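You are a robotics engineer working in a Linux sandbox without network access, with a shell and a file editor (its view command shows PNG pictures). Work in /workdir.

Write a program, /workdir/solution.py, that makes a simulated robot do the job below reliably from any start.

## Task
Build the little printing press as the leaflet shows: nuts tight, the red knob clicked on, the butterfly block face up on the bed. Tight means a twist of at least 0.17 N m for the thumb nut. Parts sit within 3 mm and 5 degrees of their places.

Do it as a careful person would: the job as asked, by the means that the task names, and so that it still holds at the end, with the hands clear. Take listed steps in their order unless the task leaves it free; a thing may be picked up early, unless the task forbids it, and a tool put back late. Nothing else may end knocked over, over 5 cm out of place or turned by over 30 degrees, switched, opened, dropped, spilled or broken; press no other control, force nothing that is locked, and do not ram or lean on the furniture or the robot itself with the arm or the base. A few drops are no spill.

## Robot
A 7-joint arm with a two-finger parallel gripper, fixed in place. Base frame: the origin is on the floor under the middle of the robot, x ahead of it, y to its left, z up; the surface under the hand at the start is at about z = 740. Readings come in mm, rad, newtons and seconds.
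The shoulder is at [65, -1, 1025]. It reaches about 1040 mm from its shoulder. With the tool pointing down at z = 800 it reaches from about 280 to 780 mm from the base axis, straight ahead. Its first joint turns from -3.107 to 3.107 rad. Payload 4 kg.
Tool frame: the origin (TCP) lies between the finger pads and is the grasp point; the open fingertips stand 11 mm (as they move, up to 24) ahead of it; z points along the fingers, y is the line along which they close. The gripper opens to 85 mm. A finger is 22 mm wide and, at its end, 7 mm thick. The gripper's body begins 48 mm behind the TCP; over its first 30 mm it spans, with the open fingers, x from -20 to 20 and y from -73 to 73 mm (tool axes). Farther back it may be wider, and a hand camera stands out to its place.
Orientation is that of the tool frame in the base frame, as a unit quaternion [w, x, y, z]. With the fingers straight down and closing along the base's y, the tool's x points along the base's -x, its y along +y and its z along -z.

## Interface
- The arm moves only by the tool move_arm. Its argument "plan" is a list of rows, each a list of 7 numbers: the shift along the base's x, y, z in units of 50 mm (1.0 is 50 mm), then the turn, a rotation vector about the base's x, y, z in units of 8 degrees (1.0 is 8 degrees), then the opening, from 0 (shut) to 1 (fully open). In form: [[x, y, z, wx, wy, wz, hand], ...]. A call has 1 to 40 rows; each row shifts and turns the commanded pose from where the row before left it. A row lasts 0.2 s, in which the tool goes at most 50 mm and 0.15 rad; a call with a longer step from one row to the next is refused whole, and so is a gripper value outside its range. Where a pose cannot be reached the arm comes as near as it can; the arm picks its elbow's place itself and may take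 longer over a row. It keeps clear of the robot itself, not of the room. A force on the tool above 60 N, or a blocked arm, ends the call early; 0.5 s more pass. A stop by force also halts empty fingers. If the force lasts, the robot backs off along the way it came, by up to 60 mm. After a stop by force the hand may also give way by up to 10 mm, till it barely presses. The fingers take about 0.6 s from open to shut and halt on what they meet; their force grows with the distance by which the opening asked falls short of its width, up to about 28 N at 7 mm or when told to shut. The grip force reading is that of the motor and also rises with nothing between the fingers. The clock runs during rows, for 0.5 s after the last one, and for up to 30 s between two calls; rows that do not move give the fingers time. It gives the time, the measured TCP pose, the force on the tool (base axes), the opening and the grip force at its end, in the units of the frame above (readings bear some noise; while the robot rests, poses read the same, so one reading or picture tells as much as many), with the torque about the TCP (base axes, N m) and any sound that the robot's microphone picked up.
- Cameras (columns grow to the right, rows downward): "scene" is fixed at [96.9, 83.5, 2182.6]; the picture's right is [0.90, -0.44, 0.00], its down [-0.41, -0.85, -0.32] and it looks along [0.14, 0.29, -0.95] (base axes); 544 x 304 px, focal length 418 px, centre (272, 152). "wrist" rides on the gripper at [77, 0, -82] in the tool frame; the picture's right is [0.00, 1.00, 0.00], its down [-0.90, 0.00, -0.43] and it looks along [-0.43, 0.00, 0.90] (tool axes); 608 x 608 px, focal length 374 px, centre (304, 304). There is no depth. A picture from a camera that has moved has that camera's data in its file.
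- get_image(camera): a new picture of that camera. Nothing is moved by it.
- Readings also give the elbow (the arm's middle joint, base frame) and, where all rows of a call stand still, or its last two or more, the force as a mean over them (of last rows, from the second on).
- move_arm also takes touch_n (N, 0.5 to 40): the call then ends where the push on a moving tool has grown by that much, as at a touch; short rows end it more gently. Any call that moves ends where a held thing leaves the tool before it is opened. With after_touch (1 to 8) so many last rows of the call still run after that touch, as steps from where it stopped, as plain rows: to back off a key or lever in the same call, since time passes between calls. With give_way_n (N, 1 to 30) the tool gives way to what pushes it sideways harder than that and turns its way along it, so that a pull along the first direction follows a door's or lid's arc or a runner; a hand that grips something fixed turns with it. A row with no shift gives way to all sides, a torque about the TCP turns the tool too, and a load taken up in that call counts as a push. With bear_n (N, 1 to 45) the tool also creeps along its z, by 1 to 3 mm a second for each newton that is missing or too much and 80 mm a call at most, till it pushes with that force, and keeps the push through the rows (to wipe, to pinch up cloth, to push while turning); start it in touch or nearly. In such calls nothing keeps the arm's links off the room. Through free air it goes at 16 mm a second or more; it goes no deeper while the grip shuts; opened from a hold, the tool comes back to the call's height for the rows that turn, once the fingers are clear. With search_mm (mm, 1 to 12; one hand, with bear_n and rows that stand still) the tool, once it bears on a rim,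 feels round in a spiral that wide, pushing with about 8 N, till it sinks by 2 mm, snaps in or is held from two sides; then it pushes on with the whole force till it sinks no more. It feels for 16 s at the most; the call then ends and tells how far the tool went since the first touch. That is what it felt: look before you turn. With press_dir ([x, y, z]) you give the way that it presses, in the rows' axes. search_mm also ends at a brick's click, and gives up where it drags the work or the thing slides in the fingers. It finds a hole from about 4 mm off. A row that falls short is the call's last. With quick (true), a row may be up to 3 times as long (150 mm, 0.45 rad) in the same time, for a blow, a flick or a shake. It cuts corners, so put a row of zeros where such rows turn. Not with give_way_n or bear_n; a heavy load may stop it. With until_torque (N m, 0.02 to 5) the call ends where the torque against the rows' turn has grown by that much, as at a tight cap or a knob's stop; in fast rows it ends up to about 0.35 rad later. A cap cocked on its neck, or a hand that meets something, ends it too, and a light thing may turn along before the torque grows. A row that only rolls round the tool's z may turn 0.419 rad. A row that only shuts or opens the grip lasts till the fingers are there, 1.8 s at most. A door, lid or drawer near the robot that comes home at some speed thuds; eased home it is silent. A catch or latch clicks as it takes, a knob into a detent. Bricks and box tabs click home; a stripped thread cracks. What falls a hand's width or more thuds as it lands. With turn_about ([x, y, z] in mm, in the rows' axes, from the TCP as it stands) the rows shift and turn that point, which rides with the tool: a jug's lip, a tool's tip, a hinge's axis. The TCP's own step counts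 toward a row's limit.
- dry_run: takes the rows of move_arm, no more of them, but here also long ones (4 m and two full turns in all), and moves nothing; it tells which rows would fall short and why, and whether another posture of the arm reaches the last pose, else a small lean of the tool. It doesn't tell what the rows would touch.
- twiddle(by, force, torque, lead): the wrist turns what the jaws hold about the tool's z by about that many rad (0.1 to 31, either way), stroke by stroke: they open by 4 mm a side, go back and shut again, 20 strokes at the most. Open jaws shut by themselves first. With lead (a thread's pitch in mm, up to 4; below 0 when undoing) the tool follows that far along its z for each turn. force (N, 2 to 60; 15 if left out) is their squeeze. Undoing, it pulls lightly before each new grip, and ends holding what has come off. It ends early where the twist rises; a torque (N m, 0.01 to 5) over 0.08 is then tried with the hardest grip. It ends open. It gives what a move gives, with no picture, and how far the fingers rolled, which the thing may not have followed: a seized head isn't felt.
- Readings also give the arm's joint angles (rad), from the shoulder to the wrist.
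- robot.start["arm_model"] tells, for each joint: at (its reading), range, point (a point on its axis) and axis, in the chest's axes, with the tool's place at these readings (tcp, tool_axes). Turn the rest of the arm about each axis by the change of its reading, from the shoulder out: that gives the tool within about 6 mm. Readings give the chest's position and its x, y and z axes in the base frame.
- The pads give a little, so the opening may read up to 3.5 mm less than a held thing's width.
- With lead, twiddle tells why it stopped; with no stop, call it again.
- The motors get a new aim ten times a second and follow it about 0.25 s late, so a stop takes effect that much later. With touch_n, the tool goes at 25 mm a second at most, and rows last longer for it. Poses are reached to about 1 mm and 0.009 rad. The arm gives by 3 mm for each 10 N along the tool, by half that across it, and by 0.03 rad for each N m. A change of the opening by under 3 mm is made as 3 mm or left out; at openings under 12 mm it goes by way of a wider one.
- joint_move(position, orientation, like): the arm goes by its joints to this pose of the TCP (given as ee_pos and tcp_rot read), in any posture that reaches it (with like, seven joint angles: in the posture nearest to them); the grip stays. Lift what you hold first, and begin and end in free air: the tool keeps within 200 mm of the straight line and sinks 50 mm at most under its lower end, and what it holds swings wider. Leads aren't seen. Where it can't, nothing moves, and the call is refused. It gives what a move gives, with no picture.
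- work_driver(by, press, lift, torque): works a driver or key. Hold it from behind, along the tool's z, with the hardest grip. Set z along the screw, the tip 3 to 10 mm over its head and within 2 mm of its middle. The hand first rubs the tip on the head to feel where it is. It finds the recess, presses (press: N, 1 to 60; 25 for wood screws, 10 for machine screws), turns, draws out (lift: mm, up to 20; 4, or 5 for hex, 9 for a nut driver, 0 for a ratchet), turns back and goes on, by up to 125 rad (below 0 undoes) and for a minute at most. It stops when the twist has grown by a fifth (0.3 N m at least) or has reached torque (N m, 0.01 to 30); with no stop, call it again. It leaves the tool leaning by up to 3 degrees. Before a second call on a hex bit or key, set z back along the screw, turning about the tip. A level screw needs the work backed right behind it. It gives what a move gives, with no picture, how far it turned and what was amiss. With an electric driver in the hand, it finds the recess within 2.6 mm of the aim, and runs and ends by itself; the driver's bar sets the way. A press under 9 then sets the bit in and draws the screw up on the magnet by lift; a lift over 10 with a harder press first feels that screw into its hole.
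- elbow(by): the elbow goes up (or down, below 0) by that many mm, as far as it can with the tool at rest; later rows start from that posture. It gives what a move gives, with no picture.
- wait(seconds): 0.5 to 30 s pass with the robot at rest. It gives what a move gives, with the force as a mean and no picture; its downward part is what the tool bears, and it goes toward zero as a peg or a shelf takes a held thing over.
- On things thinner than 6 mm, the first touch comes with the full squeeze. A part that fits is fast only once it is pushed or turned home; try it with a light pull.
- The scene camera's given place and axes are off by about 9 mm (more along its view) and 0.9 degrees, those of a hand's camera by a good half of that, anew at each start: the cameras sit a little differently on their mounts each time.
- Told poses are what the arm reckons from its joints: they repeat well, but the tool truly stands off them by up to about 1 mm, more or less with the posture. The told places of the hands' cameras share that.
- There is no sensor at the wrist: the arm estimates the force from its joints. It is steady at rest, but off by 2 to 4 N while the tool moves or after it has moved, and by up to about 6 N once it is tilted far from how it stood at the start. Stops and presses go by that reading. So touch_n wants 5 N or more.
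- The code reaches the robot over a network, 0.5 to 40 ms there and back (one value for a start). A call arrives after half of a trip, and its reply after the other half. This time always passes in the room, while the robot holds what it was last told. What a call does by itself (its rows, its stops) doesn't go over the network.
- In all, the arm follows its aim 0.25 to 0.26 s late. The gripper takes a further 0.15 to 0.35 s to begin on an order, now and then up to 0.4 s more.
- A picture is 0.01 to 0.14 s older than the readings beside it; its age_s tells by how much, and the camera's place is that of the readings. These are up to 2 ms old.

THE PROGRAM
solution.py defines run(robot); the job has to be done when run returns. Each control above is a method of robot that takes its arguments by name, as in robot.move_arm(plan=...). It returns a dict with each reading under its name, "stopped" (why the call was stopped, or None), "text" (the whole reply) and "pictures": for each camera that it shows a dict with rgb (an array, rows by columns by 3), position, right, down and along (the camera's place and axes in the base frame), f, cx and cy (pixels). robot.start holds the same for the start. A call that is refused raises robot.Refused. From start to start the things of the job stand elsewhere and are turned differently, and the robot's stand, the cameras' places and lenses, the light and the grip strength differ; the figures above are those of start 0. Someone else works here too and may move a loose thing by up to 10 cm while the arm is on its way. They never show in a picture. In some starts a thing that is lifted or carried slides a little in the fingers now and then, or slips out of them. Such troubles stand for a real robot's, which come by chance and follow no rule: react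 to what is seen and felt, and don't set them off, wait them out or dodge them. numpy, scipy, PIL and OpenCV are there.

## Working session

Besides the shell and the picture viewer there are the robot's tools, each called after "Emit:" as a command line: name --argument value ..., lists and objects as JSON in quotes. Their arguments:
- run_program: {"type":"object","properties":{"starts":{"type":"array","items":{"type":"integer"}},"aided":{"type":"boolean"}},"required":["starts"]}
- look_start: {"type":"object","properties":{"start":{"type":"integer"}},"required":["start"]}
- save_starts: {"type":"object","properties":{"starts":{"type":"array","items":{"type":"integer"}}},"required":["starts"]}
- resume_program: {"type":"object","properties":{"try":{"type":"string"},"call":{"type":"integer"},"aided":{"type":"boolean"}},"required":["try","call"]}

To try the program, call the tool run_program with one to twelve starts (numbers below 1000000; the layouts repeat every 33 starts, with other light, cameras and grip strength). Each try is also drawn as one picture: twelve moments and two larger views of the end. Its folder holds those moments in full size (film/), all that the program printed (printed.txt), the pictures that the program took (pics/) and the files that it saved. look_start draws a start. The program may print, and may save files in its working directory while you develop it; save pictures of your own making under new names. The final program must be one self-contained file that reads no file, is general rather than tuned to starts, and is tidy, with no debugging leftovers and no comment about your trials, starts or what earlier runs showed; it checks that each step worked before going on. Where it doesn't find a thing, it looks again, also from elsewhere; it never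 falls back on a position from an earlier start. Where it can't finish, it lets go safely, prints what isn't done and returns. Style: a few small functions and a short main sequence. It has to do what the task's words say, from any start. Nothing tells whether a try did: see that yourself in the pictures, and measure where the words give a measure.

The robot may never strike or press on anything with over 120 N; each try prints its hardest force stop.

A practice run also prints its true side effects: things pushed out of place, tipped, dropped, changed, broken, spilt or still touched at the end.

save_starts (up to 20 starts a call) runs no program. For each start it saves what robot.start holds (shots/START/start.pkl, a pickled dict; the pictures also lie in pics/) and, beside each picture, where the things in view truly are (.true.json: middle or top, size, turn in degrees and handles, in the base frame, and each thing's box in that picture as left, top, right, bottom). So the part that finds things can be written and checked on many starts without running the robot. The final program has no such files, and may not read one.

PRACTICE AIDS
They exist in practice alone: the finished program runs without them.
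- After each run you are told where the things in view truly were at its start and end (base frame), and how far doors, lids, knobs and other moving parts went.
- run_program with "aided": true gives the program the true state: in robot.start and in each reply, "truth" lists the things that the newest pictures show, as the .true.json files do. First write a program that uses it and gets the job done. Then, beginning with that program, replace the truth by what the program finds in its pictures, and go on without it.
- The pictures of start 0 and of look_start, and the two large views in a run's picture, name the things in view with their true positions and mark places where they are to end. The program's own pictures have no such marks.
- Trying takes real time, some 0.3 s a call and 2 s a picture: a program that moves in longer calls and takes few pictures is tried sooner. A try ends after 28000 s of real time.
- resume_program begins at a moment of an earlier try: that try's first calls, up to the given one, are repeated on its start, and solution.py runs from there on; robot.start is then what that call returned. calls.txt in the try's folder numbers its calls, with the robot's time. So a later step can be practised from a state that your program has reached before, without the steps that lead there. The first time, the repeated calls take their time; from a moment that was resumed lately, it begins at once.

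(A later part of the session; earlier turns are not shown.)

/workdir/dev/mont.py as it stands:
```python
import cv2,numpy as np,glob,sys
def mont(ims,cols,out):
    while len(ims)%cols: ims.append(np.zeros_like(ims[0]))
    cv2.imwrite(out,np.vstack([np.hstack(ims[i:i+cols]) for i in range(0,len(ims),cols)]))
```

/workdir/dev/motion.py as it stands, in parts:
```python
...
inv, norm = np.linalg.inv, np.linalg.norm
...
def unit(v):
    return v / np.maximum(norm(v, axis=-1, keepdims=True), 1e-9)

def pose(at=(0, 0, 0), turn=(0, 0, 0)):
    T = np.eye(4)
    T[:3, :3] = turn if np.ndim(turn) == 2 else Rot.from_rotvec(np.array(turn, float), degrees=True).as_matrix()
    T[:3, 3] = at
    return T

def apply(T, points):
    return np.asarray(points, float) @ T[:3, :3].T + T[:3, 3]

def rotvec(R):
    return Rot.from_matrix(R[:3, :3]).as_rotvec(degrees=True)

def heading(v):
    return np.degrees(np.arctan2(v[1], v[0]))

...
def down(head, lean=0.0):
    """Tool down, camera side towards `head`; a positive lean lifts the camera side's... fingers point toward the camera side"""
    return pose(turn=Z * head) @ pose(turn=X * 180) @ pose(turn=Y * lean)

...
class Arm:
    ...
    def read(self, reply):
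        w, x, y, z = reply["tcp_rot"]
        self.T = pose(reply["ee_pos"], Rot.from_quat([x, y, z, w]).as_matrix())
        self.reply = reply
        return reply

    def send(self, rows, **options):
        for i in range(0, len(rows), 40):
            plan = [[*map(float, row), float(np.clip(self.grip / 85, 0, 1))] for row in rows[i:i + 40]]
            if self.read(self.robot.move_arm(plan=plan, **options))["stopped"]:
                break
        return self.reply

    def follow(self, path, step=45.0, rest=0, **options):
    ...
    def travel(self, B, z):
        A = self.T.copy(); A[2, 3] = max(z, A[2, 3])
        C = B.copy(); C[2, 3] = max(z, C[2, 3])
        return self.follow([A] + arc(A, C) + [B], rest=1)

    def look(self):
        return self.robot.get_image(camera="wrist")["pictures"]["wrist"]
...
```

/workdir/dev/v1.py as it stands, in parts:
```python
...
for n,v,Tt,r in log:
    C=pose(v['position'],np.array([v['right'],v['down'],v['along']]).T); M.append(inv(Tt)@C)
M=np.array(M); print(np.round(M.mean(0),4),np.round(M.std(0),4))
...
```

View /workdir/pics/a.png

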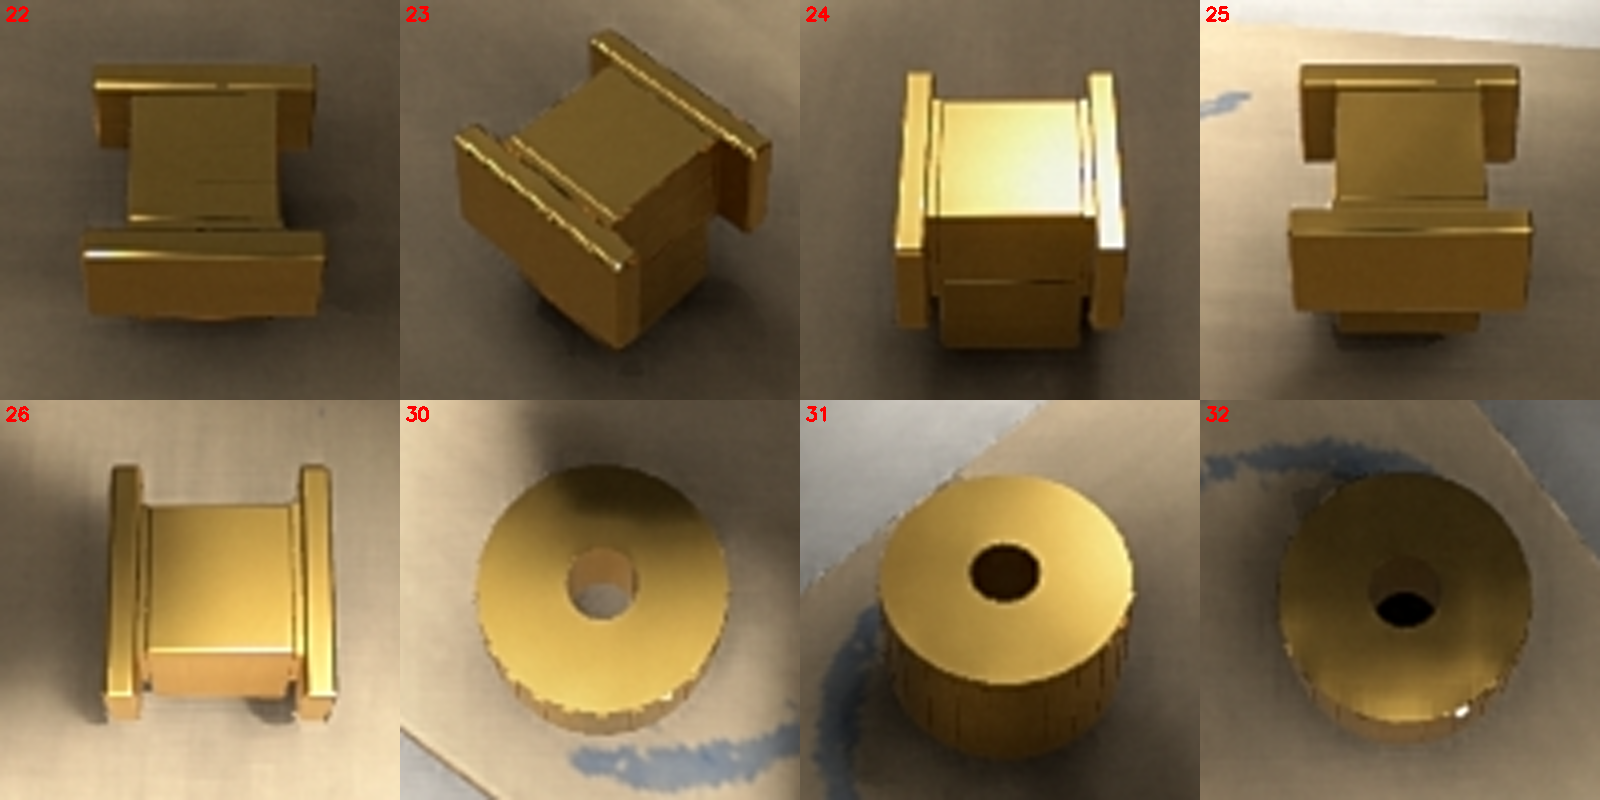

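View /workdir/pics/b.png

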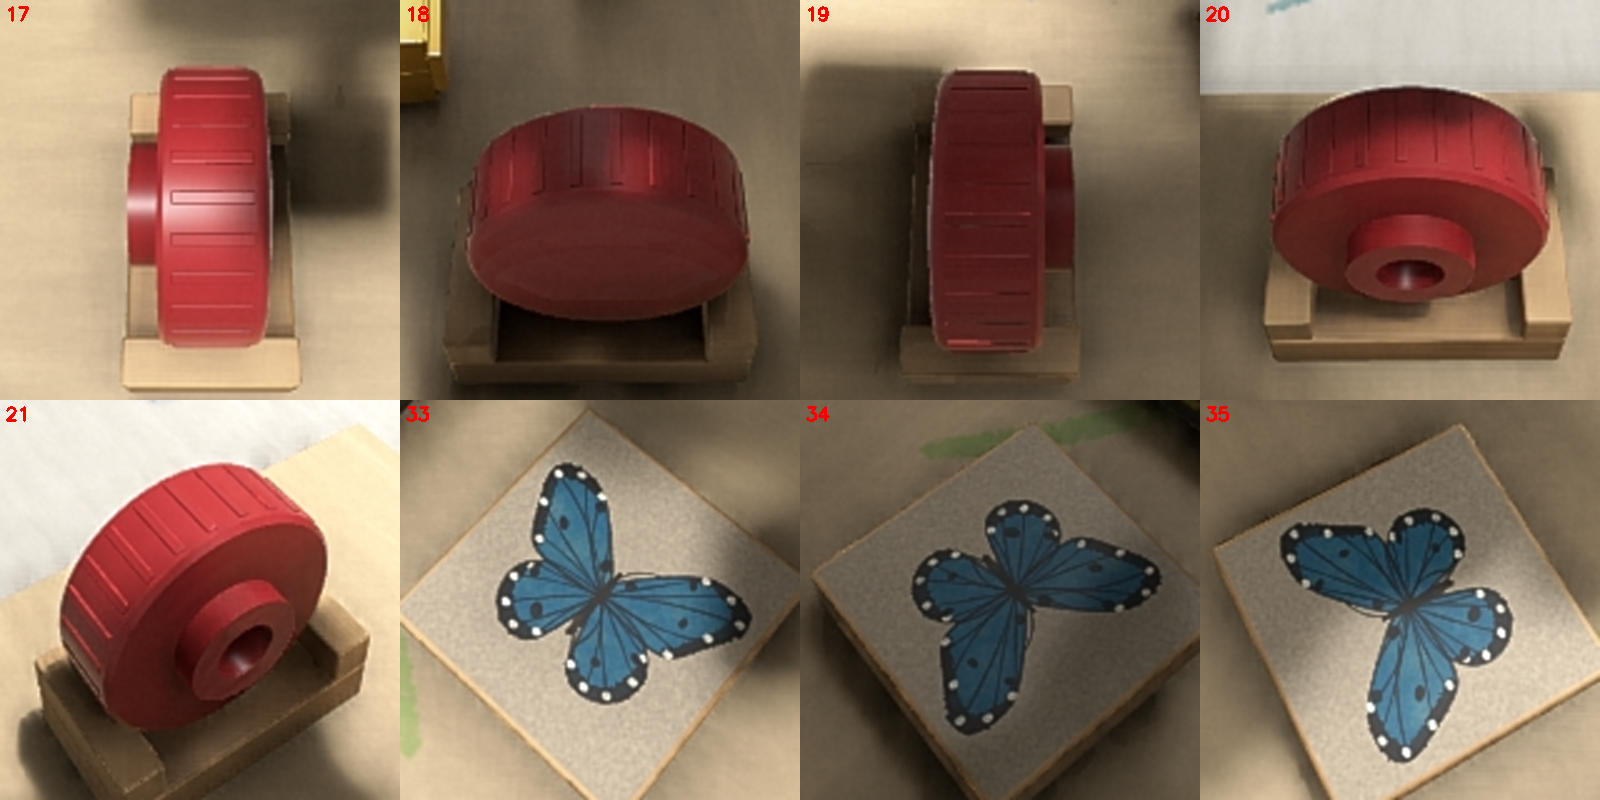

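```bash
cd /workdir; cat > dev/shape.py <<'E'
import cv2
from scipy.spatial import ConvexHull
from motion import *

def box(x, y, z):
    spans = [s if np.ndim(s) else (-s / 2, s / 2) for s in (x, y, z)]
    return np.array([(a, b, c) for a in spans[0] for b in spans[1] for c in spans[2]], float)

def ring(radius, z, at=(0, 0), sides=32):
    a = np.arange(sides) * 2 * np.pi / sides
    return np.c_[at[0] + radius * np.cos(a), at[1] + radius * np.sin(a), np.full(sides, z)]

def rod(diameter, z0, z1, at=(0, 0), end=None):
    return np.r_[ring(diameter / 2, z0, at), ring((end or diameter) / 2, z1, at)]

class Shape:
    """A union of convex solids, with lines drawn on them, and points along all its edges."""

    def __init__(self, solids, lines=(), spacing=2.0):
        self.solids, self.planes, edges = solids, [], []
        for corners in solids:
            hull = ConvexHull(corners)
            self.planes.append(np.unique(hull.equations.round(5) + 0.0, axis=0))
            for i, (face, others) in enumerate(zip(hull.simplices, hull.neighbors)):
                for k, j in enumerate(others):
                    m, n = hull.equations[[i, j], :3]
                    if i < j and m @ n < 0.9999:
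                        edges.append((corners[face[k - 1]], corners[face[k - 2]], m, n, True))
        for line, n in lines:
            edges += [(a, b, n, n, False) for a, b in zip(line, np.roll(line, 1, 0))]
        rows = []
        for a, b, m, n, real in edges:
            count = int(np.ceil(norm(b - a) / spacing))
            for t in (np.arange(count) + 0.5) / count:
                rows.append(np.r_[a + (b - a) * t, (b - a) / count, m, n, real])
        rows = np.array(rows)
        p, m, n = rows[:, :3], rows[:, 6:9], rows[:, 9:12]
        out, across = unit(m + n), unit(m - n)
        probes = np.array([self.distance(p + 0.2 * d) < 0 for d in (out, across, -across)])
        corner = np.einsum("ij,ij->i", m, n) < 0.8
        rows = rows[(rows[:, 12] == 0) | ~probes.any(0) | (corner & (probes.sum(0) == 2) & probes[0])]
        self.points, self.steps, self.left, self.right = np.split(rows[:, :12], 4, axis=1)
        self.sharp = (np.einsum("ij,ij->i", self.left, self.right) < 0.8) | (rows[:, 12] == 0)
        self.corners = np.concatenate(solids)

    def distance(self, points):
        return np.min([(points @ p[:, :3].T + p[:, 3]).max(1) for p in self.planes], axis=0)

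    def hides(self, points, eye):
        hidden = np.zeros(len(points), bool)
        for p in self.planes:
            start = points @ p[:, :3].T + p[:, 3] + 0.15
            slope = (eye - points) @ p[:, :3].T
            t = -start / np.where(np.abs(slope) < 1e-9, 1e-9, slope)
            hidden |= np.where(slope <= -1e-9, t, 0).max(1) < np.where(slope > -1e-9, t, 1).min(1)
        return hidden

    def edges(self, eye):
        a, b = (np.einsum("ij,ij->i", n, eye - self.points) > 0 for n in (self.left, self.right))
        index = np.flatnonzero((a != b) | (self.sharp & a & b))
        return index[~self.hides(self.points[index], eye)]

class View:
    def __init__(self, picture):
        self.rgb, self.f = picture["rgb"], picture["f"]
        self.centre = np.array([picture["cx"], picture["cy"]]) - 0.5
        self.told = pose(picture["position"], np.array([picture[k] for k in ("right", "down", "along")]).T)
        self.told = pose(picture["position"], Rot.from_matrix(self.told[:3, :3]).as_matrix())
        self.T = self.told
        self.image = cv2.GaussianBlur(self.rgb.astype(np.float32), (0, 0), 0.7)

    def pixels(self, points):
        c = apply(inv(self.T), points)
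        return self.centre + self.f * c[..., :2] / np.maximum(c[..., 2:], 1)

    def ground(self, uv, z):
        ray = np.concatenate([(uv - self.centre) / self.f, np.ones_like(uv[..., :1])], -1) @ self.T[:3, :3].T
        return self.T[:3, 3] + ray * (z - self.T[2, 3]) / np.minimum(ray[..., 2:], -1e-3)

def sample(image, uv):
    uv = uv.astype(np.float32)
    return cv2.remap(image, uv[..., 0], uv[..., 1], cv2.INTER_LINEAR, borderMode=cv2.BORDER_REPLICATE)

def match_edges(view, shape, T, reach, covers=()):
    """Visible edge points (world), their picture normals, offset to the nearest real edge, its strength, and pixel length."""
    eye = view.T[:3, 3]
    i = shape.edges(apply(inv(T), eye))
    p = apply(T, shape.points[i])
    uv = view.pixels(p)
    keep = ((uv > 4) & (uv < np.array(view.rgb.shape[1::-1]) - 5)).all(1)
    for other, U in covers:
        keep &= ~other.hides(apply(inv(U), p), apply(inv(U), eye))
    i, p, uv = i[keep], p[keep], uv[keep]
    if not len(i):
        return i, p, uv, np.zeros(0), np.zeros(0), np.zeros(0)
    along = view.pixels(p + shape.steps[i] @ T[:3, :3].T) - uv
    length, along = norm(along, axis=1), unit(along)
    normal = along[:, ::-1] * [1, -1]
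    t = np.arange(-np.ceil(2 * reach) - 1.5, np.ceil(2 * reach) + 2, 0.5)
    line = uv[:, None] + t[:, None] * normal[:, None]
    profile = sum(sample(view.image, line + k * along[:, None]) for k in (-1.5, 0, 1.5)) / 3
    change = profile[:, 2:] - profile[:, :-2]
    g = norm(change, axis=2) / (20 + profile.mean((1, 2)))[:, None]
    peak = (g[:, 1:-1] >= g[:, 2:]) & (g[:, 1:-1] > g[:, :-2])
    strength = g[:, 1:-1] ** 2 / (g[:, 1:-1] ** 2 + 0.08 ** 2) * peak
    k = np.argmax(strength * np.sqrt(g[:, 1:-1]) ** 0.5 * np.exp(-0.5 * (t[2:-2] / reach) ** 2), axis=1)
    r = np.arange(len(k))
    a, b, c = g[r, k], g[r, k + 1], g[r, k + 2]
    offset = t[2:-2][k] + 0.25 * np.clip((a - c) / np.minimum(a - 2 * b + c, -1e-6), -1, 1)
    return i, p, normal, offset, strength[r, k], length
E
cat > dev/models.py <<'E'
from shape import *
ALONG_X = pose(turn=Y*90)
def base(px=44,py=25,pd=6,ph=127,L=160,W=170,H=12,sy=65,st=10,sx=36,sh=52,lx=30,lh=56,tip=4):
    s=[box(L,W,(0,H))]
    for a in (-1,1):
        s.append(box(2*sx,(a*sy-st/2,a*sy+st/2),(H,sh)))
        for b in (-1,1):
            s+= [rod(pd,H,ph,(a*px,b*py)), rod(pd,ph,129,(a*px,b*py),tip), box((b*lx,b*sx),(a*sy-st/2,a*sy+st/2),(sh,lh))]
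    return Shape(s,spacing=3)
def frame(t=16,w=72,h=93,slot=15,sz=18,ft=24,fh=4,hy=25,hd=7.5):
    s=[box(ft,w,(0,fh)),box(t,slot,(fh,sz))]+[box(t,(a*slot/2,a*w/2),(fh,h)) for a in (-1,1)]
    return Shape(s,[(ring(hd/2,z,(0,a*hy)),n) for a in (-1,1) for z,n in ((h,Z),(0,-Z))])
def bearing(cx=14,cy=14,h=22,ox=21,ix=16.4,fy=22,fz=9):
    return Shape([box(cx,cy,(0,fz)),box(ix,cy,(fz,h))]+[box((a*ix/2,a*ox/2),fy,(fz,h)) for a in (-1,1)],spacing=1.2)
def bar(w=14,l=72,h=10,hy=25,hd=7.5):
    return Shape([box(w,l,(0,h))],[(ring(hd/2,z,(0,a*hy)),n) for a in (-1,1) for z,n in ((h,Z),(0,-Z))])
def nut(d=23,h=13,hd=6.4):
    return Shape([rod(d,0,h)],[(ring(hd/2,h),Z),(ring(hd/2,0),-Z)],1.5)
def rx(*a,**k): return apply(ALONG_X,rod(*a,**k))
def drive(d=30,l=35,d1=14,l1=54,d2=12,l2=55,d3=8,l3=67,l4=69,d4=5):
    return Shape([rx(d,-l,l),rx(d1,-l1,-l),rx(d2,l,l2),rx(d3,l2,l3),rx(d3,l3,l4,end=d4)])
def top(d=30,l=35,d1=14,l1=54.5):
    return Shape([rx(d,-l,l),rx(d1,-l1,-l),rx(d1,l,l1)])
def knob(d=44,t=16,hd=20,hl=6,bd=11):
    return Shape([rx(d,-t/2,t/2),rx(hd,-t/2-hl,-t/2)],[(apply(ALONG_X,ring(bd/2,-t/2-hl)),-X)])
def bed(w=58,l=180,h=8): return Shape([box(w,l,(0,h))],spacing=4)
def block(w=46,h=10): return Shape([box(w,w,(0,h))])
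def truthpose(t):
    c=np.array(t['centre'],float)
    if 'roller' in t['name'] or 'knob' in t['name']:
        T=pose(c,Z*(t['yaw']+90))
        return T@pose(-X*{'drive roller':7,'top roller':0,'drive knob':-3}[t['name']])
    return pose(c-Z*t['size'][2]/2,Z*t['yaw'])
def overlay(v,shape,T,half,s,covers=(),col=(0,255,0)):
    c=v.pixels(apply(T,shape.corners.mean(0))[None])[0].round().astype(int)
    M=np.array([[s,0,(half-c[0]+.5)*s-.5],[0,s,(half-c[1]+.5)*s-.5]],float)
    im=cv2.warpAffine(v.rgb[:,:,::-1],M,(int(2*half*s),)*2,flags=cv2.INTER_CUBIC)
    i,p,*_=match_edges(v,shape,T,1,covers)
    for u in v.pixels(p)@M[:,:2].T+M[:,2]: cv2.circle(im,(int(round(u[0]*8)),int(round(u[1]*8))),5,col,-1,cv2.LINE_AA,3)
    return im[::-1,::-1].copy()
E
cat > dev/geo.py <<'E'
import sys,pickle,inspect;sys.path.insert(0,'/workdir/dev')
from mont import *
from models import *
from scipy.optimize import least_squares
def defaults(fn): return {k:v.default for k,v in inspect.signature(fn).parameters.items()}
def fitgeo(fn,T,views,free,E,mount=False,reaches=(8,6,4,3,2,1.5,1,1),dims=None,dof=range(6)):
    dims=dict(defaults(fn),**(dims or {}))
    for it,reach in enumerate(reaches):
        S=fn(**dims)
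        fr=free if it>=2 else []
        # point derivative wrt dims through nearest corner moves
        dP=[]
        for k in fr:
            S2=fn(**dict(dims,**{k:dims[k]+1e-3}))
            dP.append((S2,k))
        A=[];b=[];W=[]
        for v in views:
            v.T=v.told@E
            i,p,n,off,st,ln=match_edges(v,S,T,reach)
            if not len(i): continue
            uv=v.pixels(p); cols=[]
            f=lambda q,vv=v:((vv.pixels(q)-uv)*n).sum(1)
            for j in range(6):
                d=np.zeros(6);d[j]=1e-3
                cols.append(f(apply(T@pose(d[:3],d[3:]),S.points[i]))/1e-3*(j in dof))
            for j in range(6):
                d=np.zeros(6);d[j]=1e-3*mount
                v.T=v.told@E@pose(d[:3],d[3:]); cols.append(f(p)/1e-3); v.T=v.told@E
            for S2,k in dP:
                from scipy.spatial import cKDTree
                dd,j=cKDTree(np.c_[S2.points,S2.left+S2.right]).query(np.c_[S.points,S.left+S.right][i])
                cols.append(np.where(dd<0.01,f(apply(T,S2.points[j]))/1e-3,0))
            A.append(np.array(cols).T);b.append(off);W.append(st*np.minimum(ln,3))
        A=np.vstack(A);b=np.concatenate(b);W=np.concatenate(W); x=np.zeros(A.shape[1])
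        for _ in range(6):
            w=W/(1+((A@x-b)/(0.5*reach))**2)
            x=np.linalg.solve(A.T@(A*w[:,None])+np.eye(len(x))*1,A.T@(w*b))
        T=T@pose(x[:3],x[3:6]); E=E@pose(x[6:9],x[9:12])
        for k,d in zip(fr,x[12:]): dims[k]+=d
    for v in views: v.T=v.told@E
    print(fn.__name__,'med',np.round(np.median(np.abs(b)),2),np.round(T[:3,3],2),np.round(heading(T[:3,0]),2),np.round(T[:2,2]*57.3,2),{k:round(float(dims[k]),2) for k in free},'E',np.round(E[:3,3],2),np.round(rotvec(E),2))
    return T,E,dims
if __name__=='__main__':
    Tr,log=pickle.load(open('runs/009_start4/log.pkl','rb'))
    get=lambda n,i=0:[t for t in Tr if t['name']==n][i]
    V=lambda n:[View(l[1]) for l in log if l[0]==n]
    vs=V('press base')
    T,E,d=fitgeo(base,truthpose(get('press base')),vs,['px','py','pd','sy','st','sx','sh','lx','lh','H','L','W'],np.eye(4),True,reaches=(10,8,6,5,4,3,3,2,2,1.5,1,1))
    mont([overlay(v,base(**d),T,190,1.8) for v in (vs[0],vs[3],vs[6],vs[7])],2,'pics/a.png')
    pickle.dump(E,open('dev/E4.pkl','wb'))
E
time python3 dev/geo.py
```

```text
base med 0.29 [389.37 375.37 749.16] -45.02 [0.07 0.  ] {'px': 43.9, 'py': 24.66, 'pd': 5.58, 'sy': 63.19, 'st': 9.26, 'sx': 35.23, 'sh': 57.02, 'lx': 29.9, 'lh': 61.89, 'H': 18.36, 'L': 156.35, 'W': 166.03} E [ 0.42 -0.6   6.76] [-0.24  0.17  0.11]
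real	0m18.971s
user	0m34.302s
sys	0m0.243s
```

View /workdir/pics/a.png

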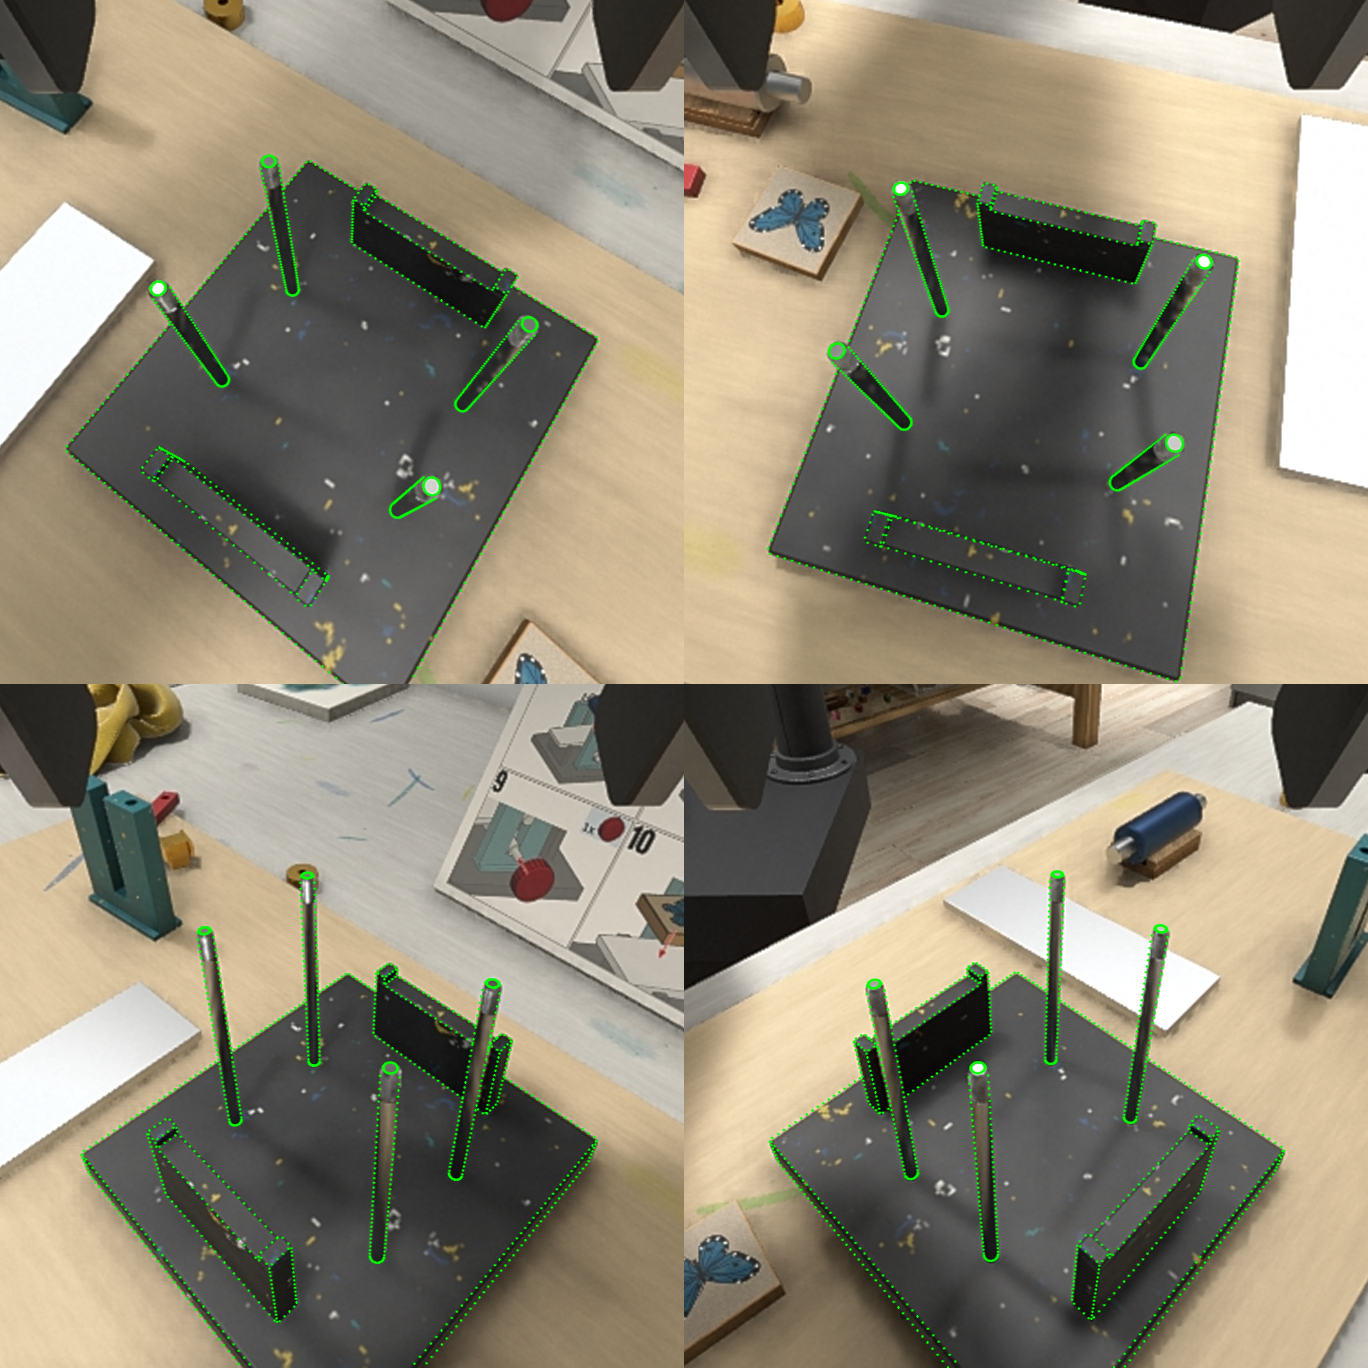

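```bash
cd /workdir; cat > dev/ba.py <<'E'
import sys,pickle;sys.path.insert(0,'/workdir/dev')
from models import *
from scipy.optimize import least_squares
Tr,log=pickle.load(open(sys.argv[1],'rb'))
vs=[View(l[1]) for l in log]
sift=cv2.SIFT_create(contrastThreshold=0.02)
F=[]
for v in vs:
    g=cv2.cvtColor(v.rgb,cv2.COLOR_RGB2GRAY); m=np.full(g.shape,255,np.uint8); m[360:]=0
    k,d=sift.detectAndCompute(g,m); F.append((np.array([x.pt for x in k])-0.25,d))
pairs=[]
bf=cv2.BFMatcher()
def rays(v,uv,x):
    q=(uv-v.centre-x[8:10])/(v.f*(1+x[6])); q=q*(1+x[7]*(q**2).sum(1,keepdims=True))
    T=v.told@pose(x[:3],x[3:6]); return T[:3,3],unit(np.c_[q,np.ones(len(q))]@T[:3,:3].T)
def res(x,i,j,a,b):
    o1,r1=rays(vs[i],a,x);o2,r2=rays(vs[j],b,x)
    n=unit(np.cross(r1,r2)); d=n@(o2-o1)
    t=np.einsum('ij,ij->i',np.cross(o2-o1,r2),n)/np.maximum(norm(np.cross(r1,r2),axis=1),1e-6)
    return d/np.maximum(np.abs(t),50)*374,t
for i in range(len(vs)):
    for j in range(i):
        if norm(vs[i].told[:3,3]-vs[j].told[:3,3])<40 or F[i][1] is None or F[j][1] is None: continue
        m=[a for a,b in bf.knnMatch(F[i][1],F[j][1],k=2) if a.distance<0.7*b.distance]
        if len(m)<6: continue
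        a=F[i][0][[k.queryIdx for k in m]];b=F[j][0][[k.trainIdx for k in m]]
        r,t=res(np.zeros(10),i,j,a,b); ok=(np.abs(r)<20)&(t>80)&(t<900)
        if ok.sum()>=6: pairs.append((i,j,a[ok],b[ok]))
print(len(pairs),sum(len(p[2]) for p in pairs))
for nfree in (6,7,8,10):
    fun=lambda x:np.concatenate([res(np.r_[x,np.zeros(10-nfree)],*p)[0] for p in pairs])
    s=least_squares(fun,np.zeros(nfree),loss='soft_l1',f_scale=0.5)
    print(nfree,np.round(s.x,4),np.median(np.abs(s.fun)),s.cost)
E
time python3 dev/ba.py runs/009_start4/log.pkl
```

```text
153 2259
6 [ 5.0740e-01  3.9560e-01  4.1253e+00 -4.1000e-02  1.8820e-01 -2.7000e-03] 0.3413439614223463 1217.2738812241155
7 [ 5.0410e-01  4.1980e-01  4.0234e+00 -3.2400e-02  1.8930e-01 -2.8000e-03
  7.0000e-04] 0.34761402990073587 1217.0021501109736
8 [ 5.041e-01  4.130e-01  4.039e+00 -3.420e-02  1.895e-01 -3.300e-03
  7.000e-04  1.000e-04] 0.347268124400311 1216.9907903409116
10 [ 5.4590e-01  4.4480e-01  4.0275e+00 -1.1310e-01  2.4280e-01  1.3000e-02
  1.1000e-03  1.7000e-03  5.0470e-01  6.4760e-01] 0.3329338731349491 1212.6263545436445
real	0m14.944s
user	0m20.537s
sys	0m0.713s
```

```bash
cd /workdir; cat > dev/geo2.py <<'E'
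from geo import *
Tr,log=pickle.load(open('runs/009_start4/log.pkl','rb'))
get=lambda n,i=0:[t for t in Tr if t['name']==n][i]
V=lambda n:[View(l[1]) for l in log if l[0]==n]
E=pose((0.507,0.396,4.125),(-0.041,0.188,-0.003))
vs=V('press base')
T,E2,d=fitgeo(base,truthpose(get('press base')),vs,['px','py','pd','sy','st','sx','sh','lx','lh','H','L','W'],E,False,reaches=(4,3,3,2,2,1.5,1,1),dims=dict(px=44.5,sy=64,sh=55,lh=60,H=14),dof=(0,1,5))
T,E2,d=fitgeo(base,T,vs,['px','py','pd','sy','st','sx','sh','lx','lh','H'],E,True,reaches=(2,2,2,1.5,1,1,1),dims=dict(d,L=160,W=170))
ims=[]
def do(fn,name,i,free,half,dof=(0,1,5),dims=None,show=(0,2)):
    vs=V(name)
    T,_,d=fitgeo(fn,truthpose(get(name,i)),vs,free,E,False,reaches=(4,3,3,3,2,2,1.5,1,1),dof=dof,dims=dims)
    print('    truth',get(name,i)['centre'],get(name,i)['yaw'])
    for k in show: ims.append(cv2.resize(overlay(vs[k],fn(**d),T,half,200/half),(400,400)))
do(frame,'side frame',1,['t','w','h','slot','sz','ft','fh','hy','hd'],125)
do(bearing,'bearing block',1,['cx','cy','h','ox','ix','fy','fz'],50,show=(1,2))
do(bar,'bridge bar',1,['w','l','h','hy','hd'],105,show=(0,))
do(nut,'thumb nut',3,['d','h','hd'],50,show=(1,))
do(drive,'drive roller',0,['d','l','d1','l1','d2','l2','d3','l3','l4'],160,dof=(0,1,2,4,5),show=(0,1))
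do(top,'top roller',0,['d','l','d1','l1'],150,dof=(0,1,2,4,5),show=(1,))
do(knob,'drive knob',0,['d','t','hd','hl','bd'],80,dof=(0,1,2,4,5),show=(0,4))
do(block,'butterfly printing block',0,['w','h'],90,show=(1,))
do(bed,'press bed',0,['w','l','h'],90,show=())
mont(ims,4,'pics/a.png')
E
time python3 dev/geo2.py
```

```text
base med 0.3 [389.39 375.38 748.5 ] -44.89 [0. 0.] {'px': 44.58, 'py': 25.05, 'pd': 5.66, 'sy': 64.0, 'st': 8.81, 'sx': 35.82, 'sh': 56.3, 'lx': 30.29, 'lh': 61.37, 'H': 15.58, 'L': 159.78, 'W': 169.67} E [0.51 0.4  4.12] [-0.04  0.19 -0.  ]
base med 0.27 [389.35 375.38 749.48] -44.96 [0.08 0.01] {'px': 44.58, 'py': 25.05, 'pd': 5.66, 'sy': 64.07, 'st': 8.79, 'sx': 35.86, 'sh': 55.23, 'lx': 30.33, 'lh': 60.34, 'H': 14.31} E [0.38 0.6  3.94] [-0.    0.19  0.06]
frame med 0.3 [580.   247.49 748.5 ] 77.32 [0. 0.] {'t': 13.7, 'w': 71.45, 'h': 93.39, 'slot': 15.07, 'sz': 18.61, 'ft': 23.54, 'fh': 4.99, 'hy': 24.99, 'hd': 7.38} E [0.51 0.4  4.12] [-0.04  0.19 -0.  ]
    truth [580.0, 247.0, 795.0] 77.0
bearing med 0.4 [485.37  56.58 749.  ] 51.11 [0. 0.] {'cx': 11.46, 'cy': 13.86, 'h': 22.11, 'ox': 20.78, 'ix': 15.3, 'fy': 21.61, 'fz': 10.48} E [0.51 0.4  4.12] [-0.04  0.19 -0.  ]
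    truth [485.0, 57.0, 760.0] 51.0
bar med 0.29 [507.06 178.88 749.  ] -127.92 [0. 0.] {'w': 13.53, 'l': 71.8, 'h': 10.39, 'hy': 25.01, 'hd': 7.41} E [0.51 0.4  4.12] [-0.04  0.19 -0.  ]
    truth [507.0, 179.0, 754.0] -128.0
nut med 0.33 [401.17 116.58 748.5 ] -174.67 [0. 0.] {'d': 23.11, 'h': 13.78, 'hd': 6.44} E [0.51 0.4  4.12] [-0.04  0.19 -0.  ]
    truth [401.0, 117.0, 755.0] -175.0
drive med 0.32 [449.59 153.8  774.18] -44.93 [ 0.04 -0.04] {'d': 30.01, 'l': 35.41, 'd1': 13.79, 'l1': 53.67, 'd2': 13.91, 'l2': 53.68, 'd3': 8.74, 'l3': 67.88, 'l4': 68.43} E [0.51 0.4  4.12] [-0.04  0.19 -0.  ]
    truth [454.0, 149.0, 774.0] -135.0
top med 0.39 [124.97 478.01 775.05] -44.83 [-0.17  0.17] {'d': 29.29, 'l': 35.32, 'd1': 13.53, 'l1': 53.59} E [0.51 0.4  4.12] [-0.04  0.19 -0.  ]
    truth [125.0, 478.0, 774.0] -135.0
knob med 0.32 [553.41  51.12 781.3 ] -44.86 [-0.19  0.19] {'d': 42.35, 't': 15.82, 'hd': 20.16, 'hl': 5.03, 'bd': 10.62} E [0.51 0.4  4.12] [-0.04  0.19 -0.  ]
    truth [552.0, 53.0, 781.0] -135.0
block med 0.42 [442.77 247.38 749.  ] -51.04 [0. 0.] {'w': 45.64, 'h': 10.16} E [0.51 0.4  4.12] [-0.04  0.19 -0.  ]
    truth [443.0, 247.0, 754.0] -51.0
bed med 0.27 [230.35 407.06 749.  ] -42.89 [0. 0.] {'w': 57.4, 'l': 179.26, 'h': 8.55} E [0.51 0.4  4.12] [-0.04  0.19 -0.  ]
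    truth [231.0, 407.0, 753.0] -43.0
real	0m29.721s
user	0m46.627s
sys	0m0.224s
```

View /workdir/pics/a.png

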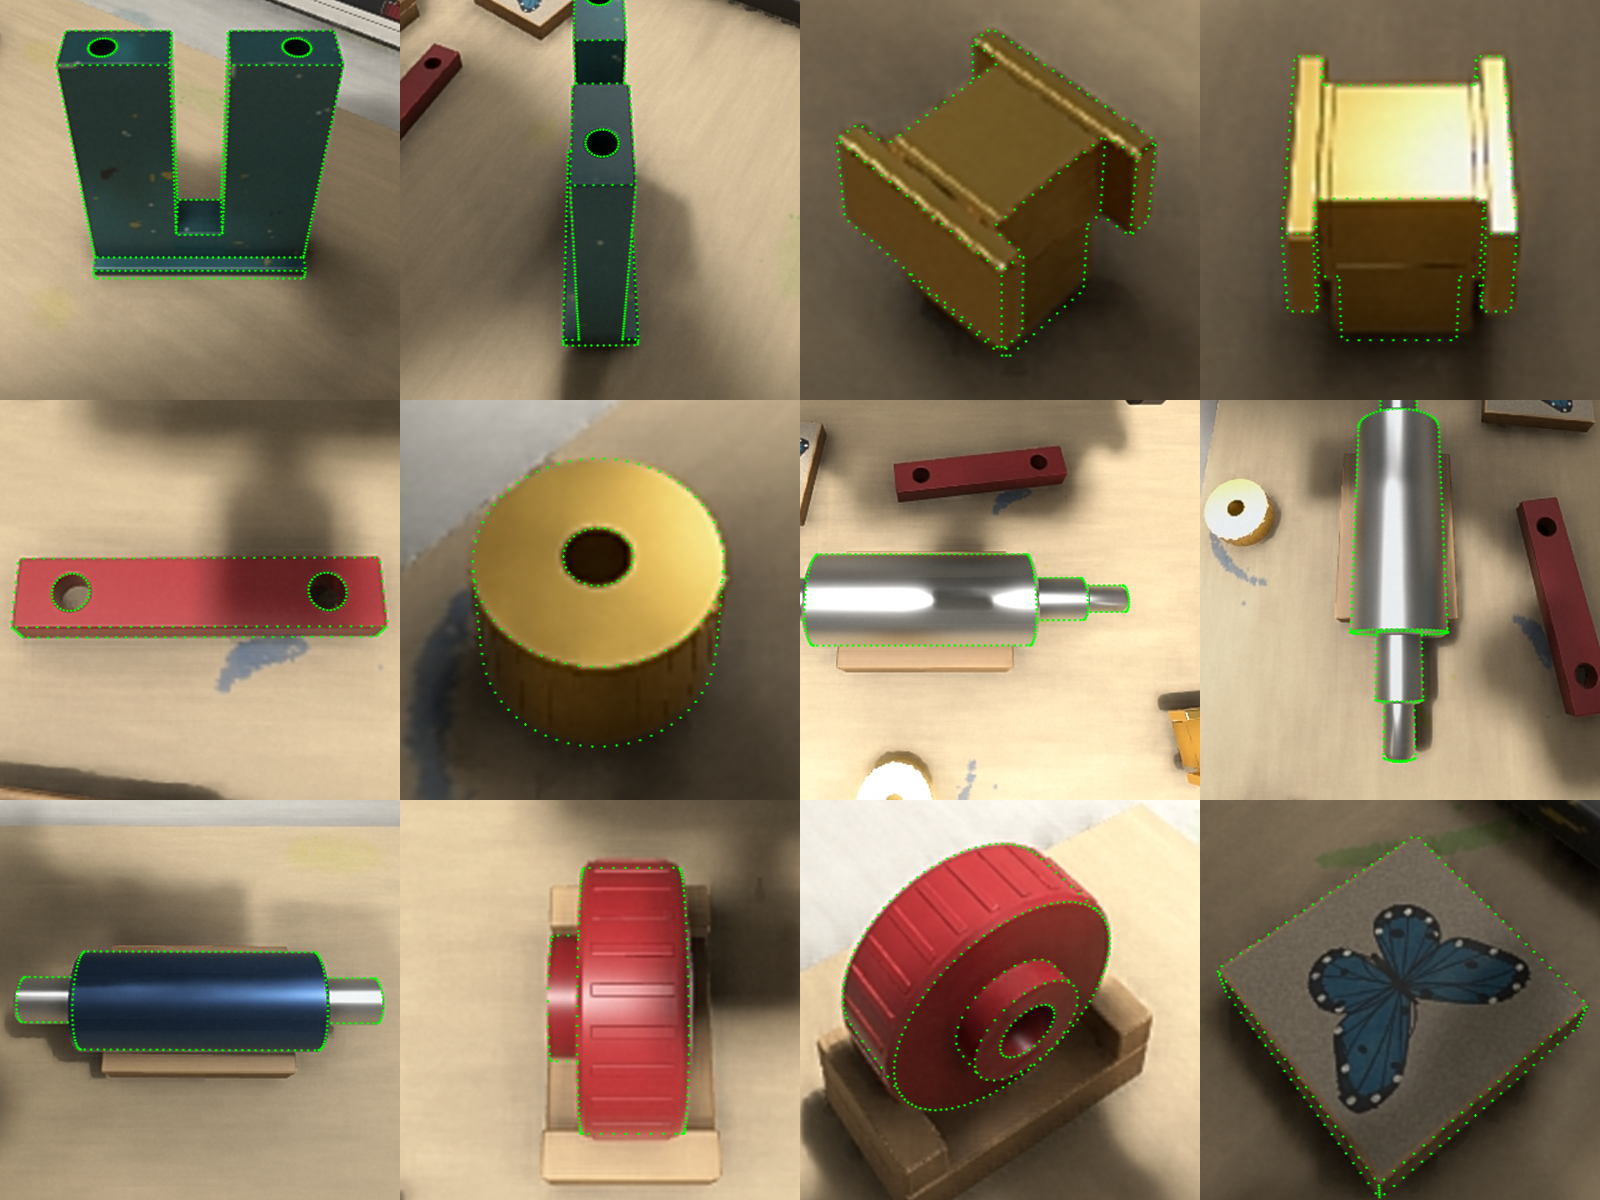

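```bash
cd /workdir; cat > dev/leaf.py <<'E'
import sys;sys.path.insert(0,'dev')
from models import *
im=cv2.imread('runs/007_start4/pics/010_wrist.png')[::-1,::-1].copy()
# base corners in the 2x crop (offset 120,200; panel at 740,720)
c=np.array([[945,958],[1293,956],[1284,1258],[956,1260]],float); c=(c-[740,720]+.5)/2-.5+[120,200]
g=cv2.cvtColor(im,cv2.COLOR_BGR2GRAY).astype(np.float32)
def line(a,b):
    n=unit(b-a)[::-1]*[1,-1]; P=[]
    for f in np.r_[np.linspace(.04,.28,15),np.linspace(.72,.96,15)]:
        t=np.arange(-4,4.01,.1); q=a+(b-a)*f+t[:,None]*n; pr=sample(g,q[None])[0]
        mid=(pr[:5].mean()+pr[-5:].mean())/2; P.append(q[np.argmin(np.abs(pr-mid))])
    vx,vy,x,y=cv2.fitLine(np.float32(P),cv2.DIST_HUBER,0,.01,.01).ravel(); return np.cross([x,y,1],[x+vx,y+vy,1])
Ls=[line(c[i],c[(i+1)%4]) for i in range(4)]
c2=np.array([np.cross(Ls[i-1],Ls[i]) for i in range(4)]); c2=c2[:,:2]/c2[:,2:]; print(c2-c)
s=6
H=cv2.getPerspectiveTransform(np.float32(c2),np.float32((np.array([[-85,-80],[85,-80],[85,80],[-85,80]])+[100,90])*s))
r=cv2.warpPerspective(im,H,(200*s,180*s),flags=cv2.INTER_CUBIC)
gr=cv2.cvtColor(r,cv2.COLOR_BGR2GRAY).astype(float)
def prof(p,off):
    d=np.abs(np.gradient(cv2.GaussianBlur(p[None],(0,0),1.5)[0])); 
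    ex=[i for i in range(8,len(p)-8) if p[i]==p[i-8:i+9].min() and min(p[i-8:i].max(),p[i:i+9].max())-p[i]>5]
    print('dark lines',[round(i/s-off,1) for i in ex])
prof(gr[(90-21)*s:(90-19)*s].mean(0),100);prof(gr[(90+19)*s:(90+21)*s].mean(0),100);prof(gr[(90+25)*s:(90+27)*s].mean(0),100)
prof(gr[:,(100-75)*s:(100-70)*s].mean(1),90); prof(gr[:,(100+40)*s:(100+50)*s].mean(1),90)
r=np.clip(r*1.5,0,255).astype(np.uint8)
for x in range(-90,100,10): cv2.line(r,((x+100)*s,0),((x+100)*s,14),(0,0,255)); cv2.putText(r,str(x),((x+100)*s-12,28),0,.4,(0,0,255))
for y in range(-80,90,10): cv2.line(r,(0,(y+90)*s),(14,(y+90)*s),(0,0,255)); cv2.putText(r,str(y),(16,(y+90)*s+4),0,.4,(0,0,255))
for a in (-1,1):
  for b in (-1,1): cv2.drawMarker(r,(int((100+25*a)*s),int((90+44.5*b)*s)),(0,255,0))
cv2.imwrite('pics/a.png',r)
E
python3 dev/leaf.py
```

```text
[[-0.30464456 -0.18152318]
 [-0.37998486 -0.31741836]
 [-0.52622    -0.35165107]
 [-0.2984126   0.08279881]]
dark lines [-89.2, -77.3, -77.2, -32.2, -13.8, 14.7, 90.0]
dark lines [-89.3, -77.0, -45.2, -42.7, -32.3, -13.3, 14.7, 90.0]
dark lines [-89.3, -13.3, 14.7, 90.2]
dark lines [-78.3, -31.0, -21.8, 22.5, 30.8]
dark lines [-78.5, -31.2, 30.8]
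```

View /workdir/pics/a.png

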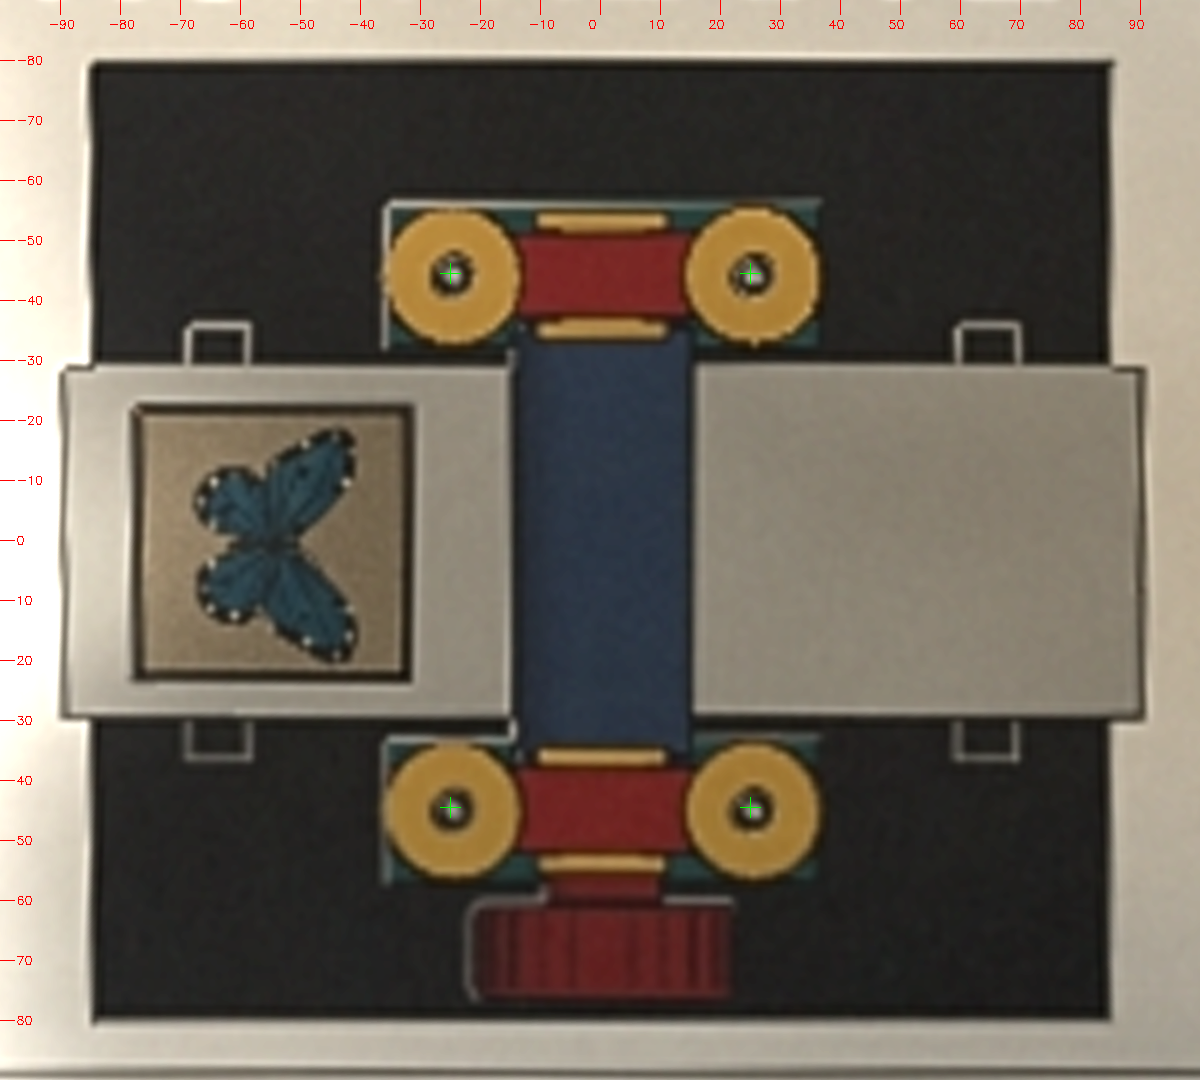

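```bash
cd /workdir
cat dev/motion.py > solution.py; cat >> solution.py <<'E'
import pickle,time
def run(robot):
    a=Arm(robot); log=[]
    # fingertip depth on a bare bit of the board
    a.travel(pose((330,230,800))@down(0),950)
    for g in (85,72,58,44,30,22,14,0):
        a.grip=g; a.send([np.zeros(6)]*6)
        a.follow([pose((330,230,779))@down(0)],rest=3)
        r=a.follow([pose((330,230,750))@down(0)],step=1,touch_n=5)
        r2=a.read(robot.wait(seconds=0.5))
        print(g,r['opening'],r['ee_pos'],r['contact_force'],r['stopped'],r2['ee_pos'],r2['contact_force'])
        a.follow([pose((330,230,800))@down(0)],rest=3)
        log.append(('w',g,a.look(),a.T.copy()))
    a.follow([pose((330,230,1000))@down(0)])
    for k in range(4):
        r=a.read(robot.wait(seconds=0.5)); print(r['ee_pos'],a.look()['position'])
    s=robot.start['pictures']['scene']
    c=s['position']+s['along']*330
    for k in range(2):
        z=unit(s['right']*1.0); x=s['along']*-1 if k else s['down']; R=np.array([x,np.cross(z,x),z]).T
        for flip in (1,-1):
          R2=R@np.diag([flip,flip,1])
          q=Rot.from_matrix(R2).as_quat()
          try:
            a.read(robot.joint_move(position=[float(v) for v in c+z*90],orientation=[float(q[3]),*map(float,q[:3])])); break
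          except robot.Refused as e: print(e)
        for g in (85,30):
            a.grip=g; a.send([np.zeros(6)]*6)
            log.append(('s',g,robot.get_image(camera='scene')['pictures']['scene'],a.T.copy()))
    pickle.dump(log,open('log.pkl','wb'))
E
```

```text
(no output)
```

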